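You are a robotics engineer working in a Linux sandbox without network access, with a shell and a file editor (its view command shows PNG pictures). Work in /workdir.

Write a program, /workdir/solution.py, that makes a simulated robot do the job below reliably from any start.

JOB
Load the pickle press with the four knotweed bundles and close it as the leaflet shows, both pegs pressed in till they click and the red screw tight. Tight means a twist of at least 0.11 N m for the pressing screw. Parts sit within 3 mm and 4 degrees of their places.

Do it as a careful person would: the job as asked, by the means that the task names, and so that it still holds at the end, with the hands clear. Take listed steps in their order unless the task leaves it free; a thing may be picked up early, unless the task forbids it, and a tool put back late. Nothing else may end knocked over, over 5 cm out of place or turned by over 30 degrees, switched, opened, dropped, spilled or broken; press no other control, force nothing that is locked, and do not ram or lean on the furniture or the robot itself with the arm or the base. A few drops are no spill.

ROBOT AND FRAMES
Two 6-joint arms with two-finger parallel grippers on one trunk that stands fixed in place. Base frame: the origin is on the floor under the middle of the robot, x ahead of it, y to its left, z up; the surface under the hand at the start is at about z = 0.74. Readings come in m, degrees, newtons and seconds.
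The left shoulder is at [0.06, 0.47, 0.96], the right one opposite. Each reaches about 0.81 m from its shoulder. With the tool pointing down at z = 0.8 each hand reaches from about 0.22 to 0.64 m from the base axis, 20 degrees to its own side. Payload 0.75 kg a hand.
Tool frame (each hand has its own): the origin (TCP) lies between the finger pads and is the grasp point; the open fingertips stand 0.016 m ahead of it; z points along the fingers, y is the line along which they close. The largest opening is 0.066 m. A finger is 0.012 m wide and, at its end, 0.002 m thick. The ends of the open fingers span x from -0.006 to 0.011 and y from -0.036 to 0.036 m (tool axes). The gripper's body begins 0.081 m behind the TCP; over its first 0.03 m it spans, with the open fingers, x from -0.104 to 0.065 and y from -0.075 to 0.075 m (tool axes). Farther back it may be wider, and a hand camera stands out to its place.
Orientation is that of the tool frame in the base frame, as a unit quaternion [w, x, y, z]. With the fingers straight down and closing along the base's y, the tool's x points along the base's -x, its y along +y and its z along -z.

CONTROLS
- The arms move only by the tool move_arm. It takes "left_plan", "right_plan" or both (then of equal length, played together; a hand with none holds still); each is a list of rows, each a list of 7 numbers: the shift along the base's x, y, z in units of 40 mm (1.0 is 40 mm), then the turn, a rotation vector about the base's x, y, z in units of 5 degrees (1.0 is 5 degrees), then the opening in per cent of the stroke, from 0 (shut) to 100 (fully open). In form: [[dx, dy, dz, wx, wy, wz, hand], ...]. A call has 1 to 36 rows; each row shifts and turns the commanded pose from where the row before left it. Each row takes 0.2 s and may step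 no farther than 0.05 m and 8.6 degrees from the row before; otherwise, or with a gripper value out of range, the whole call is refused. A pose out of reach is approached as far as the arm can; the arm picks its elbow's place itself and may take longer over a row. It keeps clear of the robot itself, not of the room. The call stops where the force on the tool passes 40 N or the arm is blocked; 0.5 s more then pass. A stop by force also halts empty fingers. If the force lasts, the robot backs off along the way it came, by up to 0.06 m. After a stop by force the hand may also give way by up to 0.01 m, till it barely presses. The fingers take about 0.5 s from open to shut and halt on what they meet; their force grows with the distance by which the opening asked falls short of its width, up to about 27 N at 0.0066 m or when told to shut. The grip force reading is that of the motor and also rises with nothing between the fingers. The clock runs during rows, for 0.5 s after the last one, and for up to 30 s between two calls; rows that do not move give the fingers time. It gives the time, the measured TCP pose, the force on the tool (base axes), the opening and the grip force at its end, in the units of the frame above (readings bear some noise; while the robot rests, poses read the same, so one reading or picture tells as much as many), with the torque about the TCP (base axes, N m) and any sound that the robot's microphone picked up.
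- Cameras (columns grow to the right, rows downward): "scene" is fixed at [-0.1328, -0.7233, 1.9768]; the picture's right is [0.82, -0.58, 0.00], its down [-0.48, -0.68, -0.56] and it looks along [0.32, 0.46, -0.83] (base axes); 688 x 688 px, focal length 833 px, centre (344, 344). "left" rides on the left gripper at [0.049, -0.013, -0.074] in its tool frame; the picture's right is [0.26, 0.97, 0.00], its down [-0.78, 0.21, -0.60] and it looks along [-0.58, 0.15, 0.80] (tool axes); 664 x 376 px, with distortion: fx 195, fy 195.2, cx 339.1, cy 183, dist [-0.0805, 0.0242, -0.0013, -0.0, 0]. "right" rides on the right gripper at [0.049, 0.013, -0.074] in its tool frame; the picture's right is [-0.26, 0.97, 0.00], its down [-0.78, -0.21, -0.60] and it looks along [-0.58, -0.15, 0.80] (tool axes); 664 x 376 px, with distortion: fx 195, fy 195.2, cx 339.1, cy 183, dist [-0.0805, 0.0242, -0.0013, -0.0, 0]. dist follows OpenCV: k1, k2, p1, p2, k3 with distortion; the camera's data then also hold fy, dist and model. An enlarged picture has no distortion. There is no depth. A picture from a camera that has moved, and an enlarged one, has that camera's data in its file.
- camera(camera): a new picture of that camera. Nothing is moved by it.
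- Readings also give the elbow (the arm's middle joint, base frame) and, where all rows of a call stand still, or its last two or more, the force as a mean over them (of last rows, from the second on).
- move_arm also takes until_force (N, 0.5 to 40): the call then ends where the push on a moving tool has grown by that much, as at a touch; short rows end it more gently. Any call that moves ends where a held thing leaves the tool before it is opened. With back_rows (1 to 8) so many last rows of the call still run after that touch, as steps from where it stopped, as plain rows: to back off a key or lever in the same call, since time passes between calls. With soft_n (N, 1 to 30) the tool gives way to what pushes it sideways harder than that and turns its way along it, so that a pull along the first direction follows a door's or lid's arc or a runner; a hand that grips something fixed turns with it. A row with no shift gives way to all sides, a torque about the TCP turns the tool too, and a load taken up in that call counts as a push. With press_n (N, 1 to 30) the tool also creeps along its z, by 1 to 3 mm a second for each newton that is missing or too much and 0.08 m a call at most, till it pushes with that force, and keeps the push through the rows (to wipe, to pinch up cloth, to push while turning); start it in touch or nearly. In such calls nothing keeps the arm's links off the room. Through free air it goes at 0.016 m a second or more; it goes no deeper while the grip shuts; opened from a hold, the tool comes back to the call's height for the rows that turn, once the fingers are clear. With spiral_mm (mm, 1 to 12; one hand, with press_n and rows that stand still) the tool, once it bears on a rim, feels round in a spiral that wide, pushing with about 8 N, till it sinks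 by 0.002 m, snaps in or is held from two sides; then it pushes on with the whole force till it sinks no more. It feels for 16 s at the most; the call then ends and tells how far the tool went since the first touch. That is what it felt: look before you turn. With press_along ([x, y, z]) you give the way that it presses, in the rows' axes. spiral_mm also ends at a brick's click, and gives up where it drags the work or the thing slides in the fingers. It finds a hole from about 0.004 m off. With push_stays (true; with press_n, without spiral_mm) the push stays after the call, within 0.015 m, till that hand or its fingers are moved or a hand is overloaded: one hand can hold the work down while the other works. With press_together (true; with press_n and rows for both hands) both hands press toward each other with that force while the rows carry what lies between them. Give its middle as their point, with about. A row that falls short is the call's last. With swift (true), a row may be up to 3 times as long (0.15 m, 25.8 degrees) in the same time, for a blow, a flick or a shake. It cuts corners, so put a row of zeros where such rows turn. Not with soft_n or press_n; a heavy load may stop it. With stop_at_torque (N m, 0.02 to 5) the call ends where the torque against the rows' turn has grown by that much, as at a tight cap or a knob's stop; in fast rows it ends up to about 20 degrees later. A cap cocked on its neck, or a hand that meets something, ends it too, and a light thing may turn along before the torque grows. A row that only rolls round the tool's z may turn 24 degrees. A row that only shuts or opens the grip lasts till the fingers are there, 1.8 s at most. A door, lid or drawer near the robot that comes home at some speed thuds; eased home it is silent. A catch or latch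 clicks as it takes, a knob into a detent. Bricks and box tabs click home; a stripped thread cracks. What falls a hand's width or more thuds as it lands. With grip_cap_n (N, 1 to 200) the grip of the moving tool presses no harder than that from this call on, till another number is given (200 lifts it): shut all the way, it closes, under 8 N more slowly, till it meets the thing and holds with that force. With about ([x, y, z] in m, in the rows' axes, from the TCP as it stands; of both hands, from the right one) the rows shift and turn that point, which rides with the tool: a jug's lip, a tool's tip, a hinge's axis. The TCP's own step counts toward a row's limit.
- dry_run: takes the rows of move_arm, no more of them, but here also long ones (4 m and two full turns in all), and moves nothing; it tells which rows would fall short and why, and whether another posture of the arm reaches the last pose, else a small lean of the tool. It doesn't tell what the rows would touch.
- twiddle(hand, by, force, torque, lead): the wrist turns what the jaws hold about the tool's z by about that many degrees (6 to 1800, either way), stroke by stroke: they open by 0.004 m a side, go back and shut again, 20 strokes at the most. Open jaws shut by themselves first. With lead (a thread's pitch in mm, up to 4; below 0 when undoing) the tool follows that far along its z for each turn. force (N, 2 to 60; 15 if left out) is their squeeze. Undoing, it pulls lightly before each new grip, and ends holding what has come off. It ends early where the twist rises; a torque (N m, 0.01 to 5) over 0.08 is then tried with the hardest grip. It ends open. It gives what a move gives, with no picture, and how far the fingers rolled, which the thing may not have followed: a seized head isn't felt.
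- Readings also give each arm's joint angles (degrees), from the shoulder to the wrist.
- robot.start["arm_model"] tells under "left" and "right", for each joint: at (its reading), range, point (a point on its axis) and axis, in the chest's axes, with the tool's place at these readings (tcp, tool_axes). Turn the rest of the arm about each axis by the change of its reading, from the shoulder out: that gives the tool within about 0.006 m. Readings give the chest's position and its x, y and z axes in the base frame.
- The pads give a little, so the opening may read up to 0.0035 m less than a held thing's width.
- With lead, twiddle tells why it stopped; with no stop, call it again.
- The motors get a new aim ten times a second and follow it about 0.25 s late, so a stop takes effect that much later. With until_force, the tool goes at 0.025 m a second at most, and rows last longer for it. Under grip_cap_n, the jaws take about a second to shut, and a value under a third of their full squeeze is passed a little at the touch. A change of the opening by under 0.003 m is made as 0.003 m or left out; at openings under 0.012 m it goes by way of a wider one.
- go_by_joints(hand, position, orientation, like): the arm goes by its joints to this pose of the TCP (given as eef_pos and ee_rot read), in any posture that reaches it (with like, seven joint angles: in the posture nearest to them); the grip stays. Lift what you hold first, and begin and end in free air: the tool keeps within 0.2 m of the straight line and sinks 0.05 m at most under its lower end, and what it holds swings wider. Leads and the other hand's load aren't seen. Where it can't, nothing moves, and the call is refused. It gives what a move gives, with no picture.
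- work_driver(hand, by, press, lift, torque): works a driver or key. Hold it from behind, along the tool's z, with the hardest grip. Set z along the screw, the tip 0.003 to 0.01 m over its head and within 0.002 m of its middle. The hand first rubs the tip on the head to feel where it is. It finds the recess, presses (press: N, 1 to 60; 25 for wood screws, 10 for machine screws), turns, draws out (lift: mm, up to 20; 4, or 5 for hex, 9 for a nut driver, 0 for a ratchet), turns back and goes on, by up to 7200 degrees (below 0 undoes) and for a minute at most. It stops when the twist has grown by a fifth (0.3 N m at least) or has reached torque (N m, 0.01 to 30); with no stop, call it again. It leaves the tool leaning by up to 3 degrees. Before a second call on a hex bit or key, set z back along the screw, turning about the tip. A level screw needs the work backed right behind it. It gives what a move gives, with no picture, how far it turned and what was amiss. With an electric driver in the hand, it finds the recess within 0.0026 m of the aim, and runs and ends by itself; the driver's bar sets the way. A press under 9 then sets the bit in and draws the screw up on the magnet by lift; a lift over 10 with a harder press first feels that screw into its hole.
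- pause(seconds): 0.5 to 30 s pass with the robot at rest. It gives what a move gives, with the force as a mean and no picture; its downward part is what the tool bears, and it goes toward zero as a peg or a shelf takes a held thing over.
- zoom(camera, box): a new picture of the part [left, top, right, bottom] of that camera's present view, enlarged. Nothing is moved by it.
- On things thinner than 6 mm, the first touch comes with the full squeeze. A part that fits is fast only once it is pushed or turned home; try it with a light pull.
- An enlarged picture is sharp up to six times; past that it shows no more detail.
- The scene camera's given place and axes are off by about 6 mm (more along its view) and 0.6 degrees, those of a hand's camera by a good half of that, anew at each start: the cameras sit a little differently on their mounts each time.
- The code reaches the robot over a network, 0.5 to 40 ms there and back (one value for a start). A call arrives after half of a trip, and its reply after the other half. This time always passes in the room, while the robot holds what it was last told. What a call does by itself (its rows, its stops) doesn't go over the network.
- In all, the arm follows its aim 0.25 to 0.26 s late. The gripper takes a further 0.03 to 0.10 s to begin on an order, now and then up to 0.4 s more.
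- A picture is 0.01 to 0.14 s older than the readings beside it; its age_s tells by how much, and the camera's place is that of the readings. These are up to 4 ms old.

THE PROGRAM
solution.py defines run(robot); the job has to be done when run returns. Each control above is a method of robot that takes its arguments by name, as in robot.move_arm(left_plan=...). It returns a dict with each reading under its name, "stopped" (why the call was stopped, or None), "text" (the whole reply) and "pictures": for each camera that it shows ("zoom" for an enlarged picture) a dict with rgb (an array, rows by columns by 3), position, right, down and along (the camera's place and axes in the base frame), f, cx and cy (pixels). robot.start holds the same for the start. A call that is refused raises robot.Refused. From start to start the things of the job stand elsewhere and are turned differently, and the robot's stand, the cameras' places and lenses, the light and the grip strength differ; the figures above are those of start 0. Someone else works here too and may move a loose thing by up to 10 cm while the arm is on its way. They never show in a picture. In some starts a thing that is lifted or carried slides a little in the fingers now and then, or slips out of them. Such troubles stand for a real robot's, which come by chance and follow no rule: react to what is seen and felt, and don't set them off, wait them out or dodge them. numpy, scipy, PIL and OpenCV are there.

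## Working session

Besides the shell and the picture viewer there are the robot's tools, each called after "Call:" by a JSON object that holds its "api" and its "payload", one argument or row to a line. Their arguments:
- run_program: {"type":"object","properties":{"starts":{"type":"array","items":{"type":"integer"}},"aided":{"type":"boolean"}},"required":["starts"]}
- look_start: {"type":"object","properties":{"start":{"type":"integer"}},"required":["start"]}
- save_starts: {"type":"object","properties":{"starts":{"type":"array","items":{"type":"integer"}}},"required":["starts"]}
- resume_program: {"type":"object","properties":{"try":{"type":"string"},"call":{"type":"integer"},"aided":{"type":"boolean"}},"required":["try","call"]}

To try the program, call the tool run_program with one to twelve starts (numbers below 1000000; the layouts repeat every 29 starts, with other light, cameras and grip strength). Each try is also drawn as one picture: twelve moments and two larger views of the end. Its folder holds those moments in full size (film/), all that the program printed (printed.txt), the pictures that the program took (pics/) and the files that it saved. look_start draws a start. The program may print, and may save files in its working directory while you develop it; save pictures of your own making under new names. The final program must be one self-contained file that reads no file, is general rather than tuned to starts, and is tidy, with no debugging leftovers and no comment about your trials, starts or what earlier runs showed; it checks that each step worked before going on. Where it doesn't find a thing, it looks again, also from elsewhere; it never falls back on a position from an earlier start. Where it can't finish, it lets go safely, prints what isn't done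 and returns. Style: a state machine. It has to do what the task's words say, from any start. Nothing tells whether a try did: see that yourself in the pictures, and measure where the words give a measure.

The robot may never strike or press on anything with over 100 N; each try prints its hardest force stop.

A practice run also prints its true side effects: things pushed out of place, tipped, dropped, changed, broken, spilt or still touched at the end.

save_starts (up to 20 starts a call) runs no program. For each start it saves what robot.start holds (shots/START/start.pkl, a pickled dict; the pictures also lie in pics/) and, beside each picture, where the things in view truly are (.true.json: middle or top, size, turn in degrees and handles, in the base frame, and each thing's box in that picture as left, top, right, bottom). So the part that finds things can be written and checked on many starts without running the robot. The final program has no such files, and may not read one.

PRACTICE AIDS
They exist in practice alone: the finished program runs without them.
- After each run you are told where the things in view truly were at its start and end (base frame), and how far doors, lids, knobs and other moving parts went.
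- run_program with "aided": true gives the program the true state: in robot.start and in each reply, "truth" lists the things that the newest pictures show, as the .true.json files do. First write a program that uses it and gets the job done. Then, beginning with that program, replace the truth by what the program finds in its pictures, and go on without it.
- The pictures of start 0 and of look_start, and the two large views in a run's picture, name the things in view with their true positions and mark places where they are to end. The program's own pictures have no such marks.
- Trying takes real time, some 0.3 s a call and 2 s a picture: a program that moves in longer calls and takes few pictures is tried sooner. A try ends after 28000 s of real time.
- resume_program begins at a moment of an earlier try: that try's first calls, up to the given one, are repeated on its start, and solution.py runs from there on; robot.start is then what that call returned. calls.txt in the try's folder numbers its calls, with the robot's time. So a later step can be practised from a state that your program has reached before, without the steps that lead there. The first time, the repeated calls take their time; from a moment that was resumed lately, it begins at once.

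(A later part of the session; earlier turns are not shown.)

View /workdir/dev/m.png

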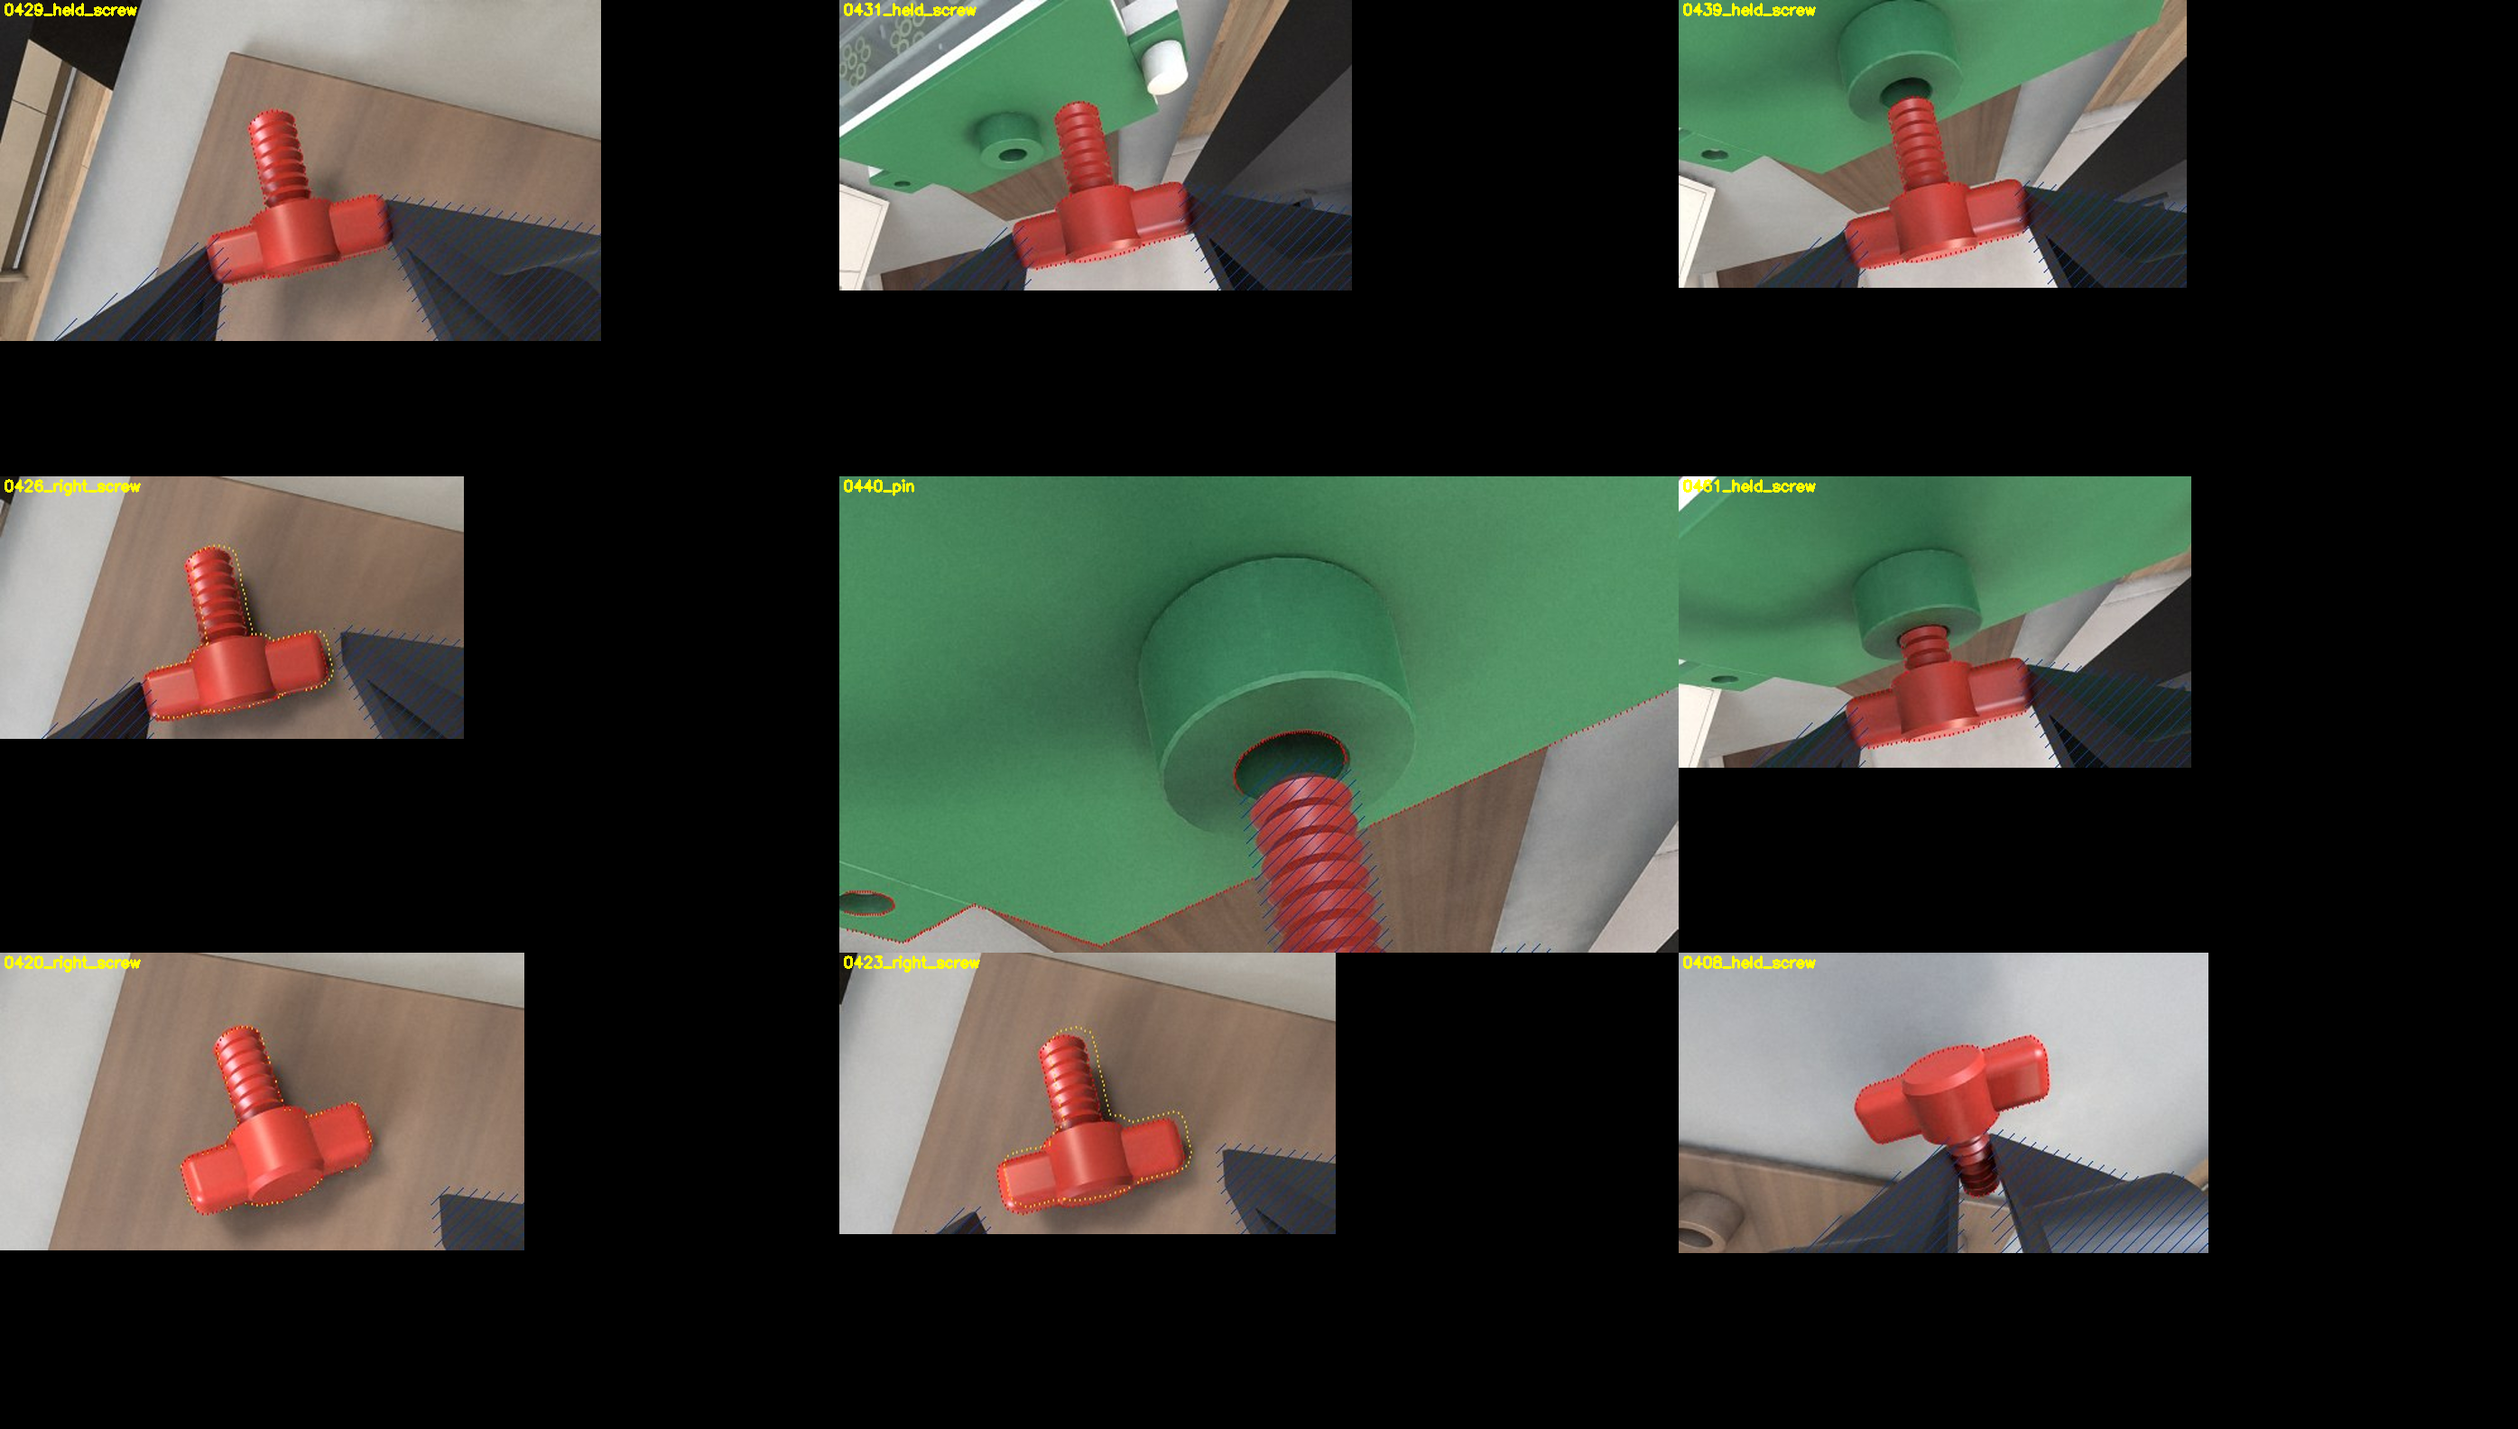

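```bash
cd /workdir; ls; wc -l src/*.py dev/*.py; cat src/a_geometry.py src/b_shapes.py
```

```text
dev
pics
runs
shots
solution.py
src
start0
   116 src/a_geometry.py
   133 src/b_shapes.py
   250 src/c_vision.py
   167 src/d_arm.py
   194 src/e_map.py
   227 src/f_eyes.py
   255 src/g_planner.py
   214 src/h_skills.py
    25 dev/base.py
     7 dev/build.py
    36 dev/edata.py
    37 dev/emodel.py
   153 dev/eng0.py
    59 dev/fingerfit.py
   100 dev/hook.py
    22 dev/lag.py
    55 dev/lib0.py
    18 dev/mont.py
    11 dev/plot.py
    30 dev/rect.py
    38 dev/shapefit.py
    54 dev/shapefit2.py
  1658 dev/sol.py
    13 dev/t1.py
    15 dev/t10.py
    17 dev/t11.py
    16 dev/t12.py
    28 dev/t13.py
    24 dev/t14.py
     8 dev/t15.py
    14 dev/t16.py
    33 dev/t17.py
    26 dev/t2.py
     6 dev/t3.py
    13 dev/t4.py
    26 dev/t5.py
    18 dev/t6.py
    11 dev/t7.py
    11 dev/t8.py
    15 dev/t9.py
     8 dev/truths.py
    21 dev/x1.py
    28 dev/x2.py
    15 dev/x3.py
    29 dev/x4.py
    52 dev/x5.py
    51 dev/x6.py
    19 dev/x7.py
    26 dev/x8.py
  4402 total
from contextlib import suppress

import cv2
import numpy as np
from scipy.spatial.transform import Rotation

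MM = 0.001
X, Y, UP = np.eye(3)


# ---------------------------------------------------------------- poses

def norm(v):
    return np.linalg.norm(v, axis=-1)


def unit(v):
    v = np.asarray(v, float)
    return v / np.maximum(norm(v), 1e-12)[..., None]


def turn(vector):
    """Rotation matrix of a rotation vector in radians."""
    return cv2.Rodrigues(np.asarray(vector, float).reshape(3, 1))[0]


def turn_vector(rot):
    return Rotation.from_matrix(rot).as_rotvec()


def pose(rot=None, at=(0.0, 0.0, 0.0)):
    out = np.eye(4)
    if rot is not None:
        out[:3, :3] = rot
    out[:3, 3] = at
    return out


def shift(x=0.0, y=0.0, z=0.0):
    """The pose that only shifts, by so many millimetres."""
    return pose(at=np.array([x, y, z]) * MM)


def spin(axis, degrees):
    """The pose that only turns."""
    return pose(turn(unit(axis) * np.radians(degrees)))


def moved(t, by):
    out = np.array(t)
    out[..., :3, 3] += by
    return out


def turned(t, axis, degrees):
    """A pose turned about its own origin, round an axis of the outer frame."""
    return pose(spin(axis, degrees)[:3, :3] @ t[:3, :3], t[:3, 3])


def nudged(t, twist):
    """A pose shifted by twist[:3] and turned about its own origin by twist[3:]."""
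    return pose(turn(twist[3:]) @ t[:3, :3], t[:3, 3] + twist[:3])


def twist_to(a, b):
    """The twist that nudges pose a to pose b."""
    return np.r_[b[:3, 3] - a[:3, 3], turn_vector(b[:3, :3] @ a[:3, :3].T)]


def inverse(t):
    return pose(t[:3, :3].T, -t[:3, :3].T @ t[:3, 3])


def apply(t, points):
    return np.asarray(points, float) @ np.swapaxes(t[..., :3, :3], -1, -2) + (
        t[:3, 3] if t.ndim == 2 else t[..., None, :3, 3])


def yaw_of(t):
    return np.degrees(np.arctan2(t[1, 0], t[0, 0]))


def angle_between(a, b):
    return np.degrees(np.arccos(np.clip((unit(a) * unit(b)).sum(-1), -1.0, 1.0)))


def align(a, b):
    """The smallest rotation that takes direction a to direction b."""
    return spin(np.cross(a, b) + 1e-12, angle_between(a, b))[:3, :3]


def gap(a, b):
    """Distance (m) and angle (degrees) between two poses."""
    twist = twist_to(a, b)
    return norm(twist[:3]), np.degrees(norm(twist[3:]))


def blend(a, b, share):
    return nudged(a, share * twist_to(a, b))


def spread(along, about, axes=None):
    """Covariance of a twist, from deviations in mm along and in degrees about three axes."""
    sigma = np.r_[np.broadcast_to(along, 3) * MM, np.radians(np.broadcast_to(about, 3))]
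    frame = np.kron(np.eye(2), np.eye(3) if axes is None else axes[:3, :3])
    return frame @ np.diag(sigma ** 2) @ frame.T


def box_distance(at, boxes, points):
    """Distance from each point to the nearest of some boxes (low and high corners in the frame at)."""
    local = (np.asarray(points, np.float32) - np.float32(at[:3, 3])) @ np.float32(at[:3, :3])
    nearest = np.inf
    for low, high in np.float32(boxes):
        beyond = np.maximum(low - local, local - high)
        nearest = np.minimum(nearest, norm(np.maximum(beyond, 0)) + np.minimum(beyond.max(-1), 0))
    return nearest


# ---------------------------------------------------------------- shapes (sizes in mm)

TABLE = 0.74
BOARD_TOP = TABLE + 8 * MM


def block(x, y, z):
    """Corners of a box. A single number stands for the range from minus to plus that."""
    x, y, z = [(-side, side) if np.isscalar(side) else side for side in (x, y, z)]
    return np.array([[a, b, c] for a in x for b in y for c in z]) * MM


def ring(radius, z, x=0.0, y=0.0, corners=36):
    angle = np.arange(corners) * 2 * np.pi / corners
    return np.column_stack([x + radius * np.cos(angle), y + radius * np.sin(angle),
                            np.full(corners, z)]) * MM


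def rod(radius, z, x=0.0, y=0.0, corners=36):
    return np.vstack([ring(radius, end, x, y, corners) for end in z])


def bevelled_rod(radius, z, bevel):
    return np.vstack([rod(radius - bevel, z), rod(radius, (z[0] + bevel, z[1] - bevel))])


def rounded(halves, radius):
    """A box with rounded edges."""
    ways = unit([way for way in np.ndindex(3, 3, 3) if any(way)])
    octant = np.subtract(halves, radius) + radius * ways
    return np.vstack([octant * signs for signs in block(1, 1, 1)])


class Shape:
    """What a kind of thing looks like and what room it takes.

    tones: weights of the log colours in which it stands out from its surroundings, the surest first
    solids: convex pieces whose union gives its outline; holes: dark rings on its upper faces
    rest: its pose when it lies on a surface at height 0; period: yaw after which it looks the same
    unseen: pieces that take room but show no outline; grain: the finest detail worth a pixel
    lit: the pieces that show instead where only the upper faces catch the light
    """

    def __init__(self, tones, solids, holes=(), rest=np.eye(4), period=180, unseen=(), grain=0.2, lit=None):
        self.tones, self.solids, self.holes = np.atleast_2d(tones), solids, holes
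        self.guises = [self] if lit is None else [Shape(tones, lit, holes), self]
        self.rest, self.period, self.grain = rest, period, grain * MM
        self.boxes = np.array([[piece.min(0), piece.max(0)] for piece in [*solids, *unseen]])
        self.opaque = self.boxes[:len(solids)]
        self.points = np.vstack(solids)
        self.radius = norm(self.points).max()


WHITE, GREEN, RED, STALK, WOOD = np.array(
    [(1 / 3, 1 / 3, 1 / 3), (-1, 1, 0), (0.5, -0.5, 0), (0.1, 0.7, -0.8), (0.7, -0.5, -0.7)])

LUG = 96


def tub_walls(z):
    return [block(84, (50, 54), z), block(84, (-54, -50), z),
            block((80, 84), 54, z), block((-84, -80), 54, z)]


def lugs(z):
    return [block((84, 108), 16, z), block((-108, -84), 16, z)]


def stalks():
    """Six stalks in a hexagon round a core, lying along y."""
    outer = [rod(4.93, (-43, 43), 10 * np.cos(a), 10 * np.sin(a), 12) for a in np.radians(range(0, 360, 60))]
    return [apply(spin(X, 90), piece) for piece in outer + [rod(9, (-41, 41), corners=6)]]


TUB = Shape(WHITE, tub_walls((61, 66)) + lugs((52.5, 66)), [ring(4.75, 66, x) for x in (-LUG, LUG)],
            unseen=tub_walls((0, 61)) + [block(84, 54, (0, 4))], lit=tub_walls((65.9, 66)) + lugs((65.9, 66)))
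GRID = Shape(WHITE, [block(78, 48, (0, 4)), block(6, 20, (4, 26))],
             unseen=[block((40, 43), 45, (4, 12)), block((-43, -40), 45, (4, 12))],
             lit=[block(78, 48, (3.9, 4)), block(6, 20, (4, 26))])
PLATE = Shape(WHITE, [block(78, 48, (0, 4.5)), rod(14, (4.5, 21))],
              lit=[block(78, 48, (4.4, 4.5)), rod(14, (4.5, 21))])
LID = Shape(GREEN, [block(84, 54, (5.5, 10)), block(108, 16, (5.5, 10)), rod(19, (10, 26))],
            [ring(5.1, 10, x) for x in (-LUG, LUG)] + [ring(8.2, 26)])
BUNDLE = Shape([STALK, GREEN, 0.4 * WHITE], stalks(), rest=shift(z=13.66), grain=0.5)
PEG = Shape([WHITE, GREEN, -0.4 * WHITE],
            [bevelled_rod(10.05, (-7.5, 7.5), 0.6), bevelled_rod(4.45, (-23.3, -6), 1.1)],
            rest=shift(z=10) @ spin(X, 90), period=360, grain=0.25)
SCREW = Shape(RED, [bevelled_rod(12.8, (-9, 9), 0.6), rounded((28, 7, 7.9), 3.8) + 0.6 * MM * UP,
                    bevelled_rod(7.2, (-39.6, -7), 1.3)],
              rest=shift(z=13) @ spin(X, 90), period=360, grain=0.4)
BUNDLE_BOARD = Shape(WOOD, [block(125, 110, (0, 8))], grain=0.8)
SOCKETS = ((-82, 9.5, 4.8, 23), (-26, 9.5, 4.8, 23), (57, 14, 8.3, 28))
PRESS_BOARD = Shape(WOOD, [block(160, 115, (0, 8))], [ring(bore, top, 123, y) for y, _, bore, top in SOCKETS],
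                    period=360, unseen=[rod(radius, (8, top), 123, y) for y, radius, _, top in SOCKETS], grain=0.8)
LEAFLET = Shape(WHITE, [block(210, (0, 303), (-2, 0))], rest=spin(X, 61), period=360,
                unseen=[block(200, (0, 290), (-170, 0))], grain=1.5)
ROBOT_BODY = Shape(WHITE, [block((-400, 178), 650, (700, 820))]
                   + [block((-40, 160), (y - 100, y + 100), (820, 1030)) for y in (-470, 470)])
NEXT_TABLE = Shape(WHITE, [block((-200, 500), (-1200, -645), (0, 280))])


def fingers(width, backs=(0, 64), margin=0.0):
    """The two fingers in the tool frame at an opening (m), between two distances from their tips."""
    pieces = []
    for side in (1, -1):
        corners = []
        for back in (backs[0] - margin, backs[1]):
            inner = width / 2 / MM
            for x in (-2.1 - 0.32 * back - margin, 7.7 + 0.218 * back + margin):
                for y in (inner + 0.083 * back - margin, inner + 1.64 + 0.4 * back + margin):
                    corners.append([x, side * y, 16 - back])
        pieces.append(np.array(corners) * MM)
    return pieces


def finger_roots(width):
    inner = width / 2 / MM
    return [block(27, (side * (inner + 1), side * (inner + 25)), (-85, -47)) for side in (1, -1)]


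HAND_BODY = [block(24, 75, (-125, -81)), block((-104, 65), 30, (-111, -81)),
             block((-135, 65), 36, (-160, -111)), block(45, 45, (-230, -160))]


def hand_shape(width):
    stretches = [fingers(width, backs) for backs in ((0, 12), (12, 28), (28, 46), (46, 64))]
    return Shape(-WHITE, HAND_BODY + finger_roots(width) + sum(stretches, []))


def grown(piece, margin):
    return piece + margin * np.sign(np.round(piece - piece.mean(0), 6))
```

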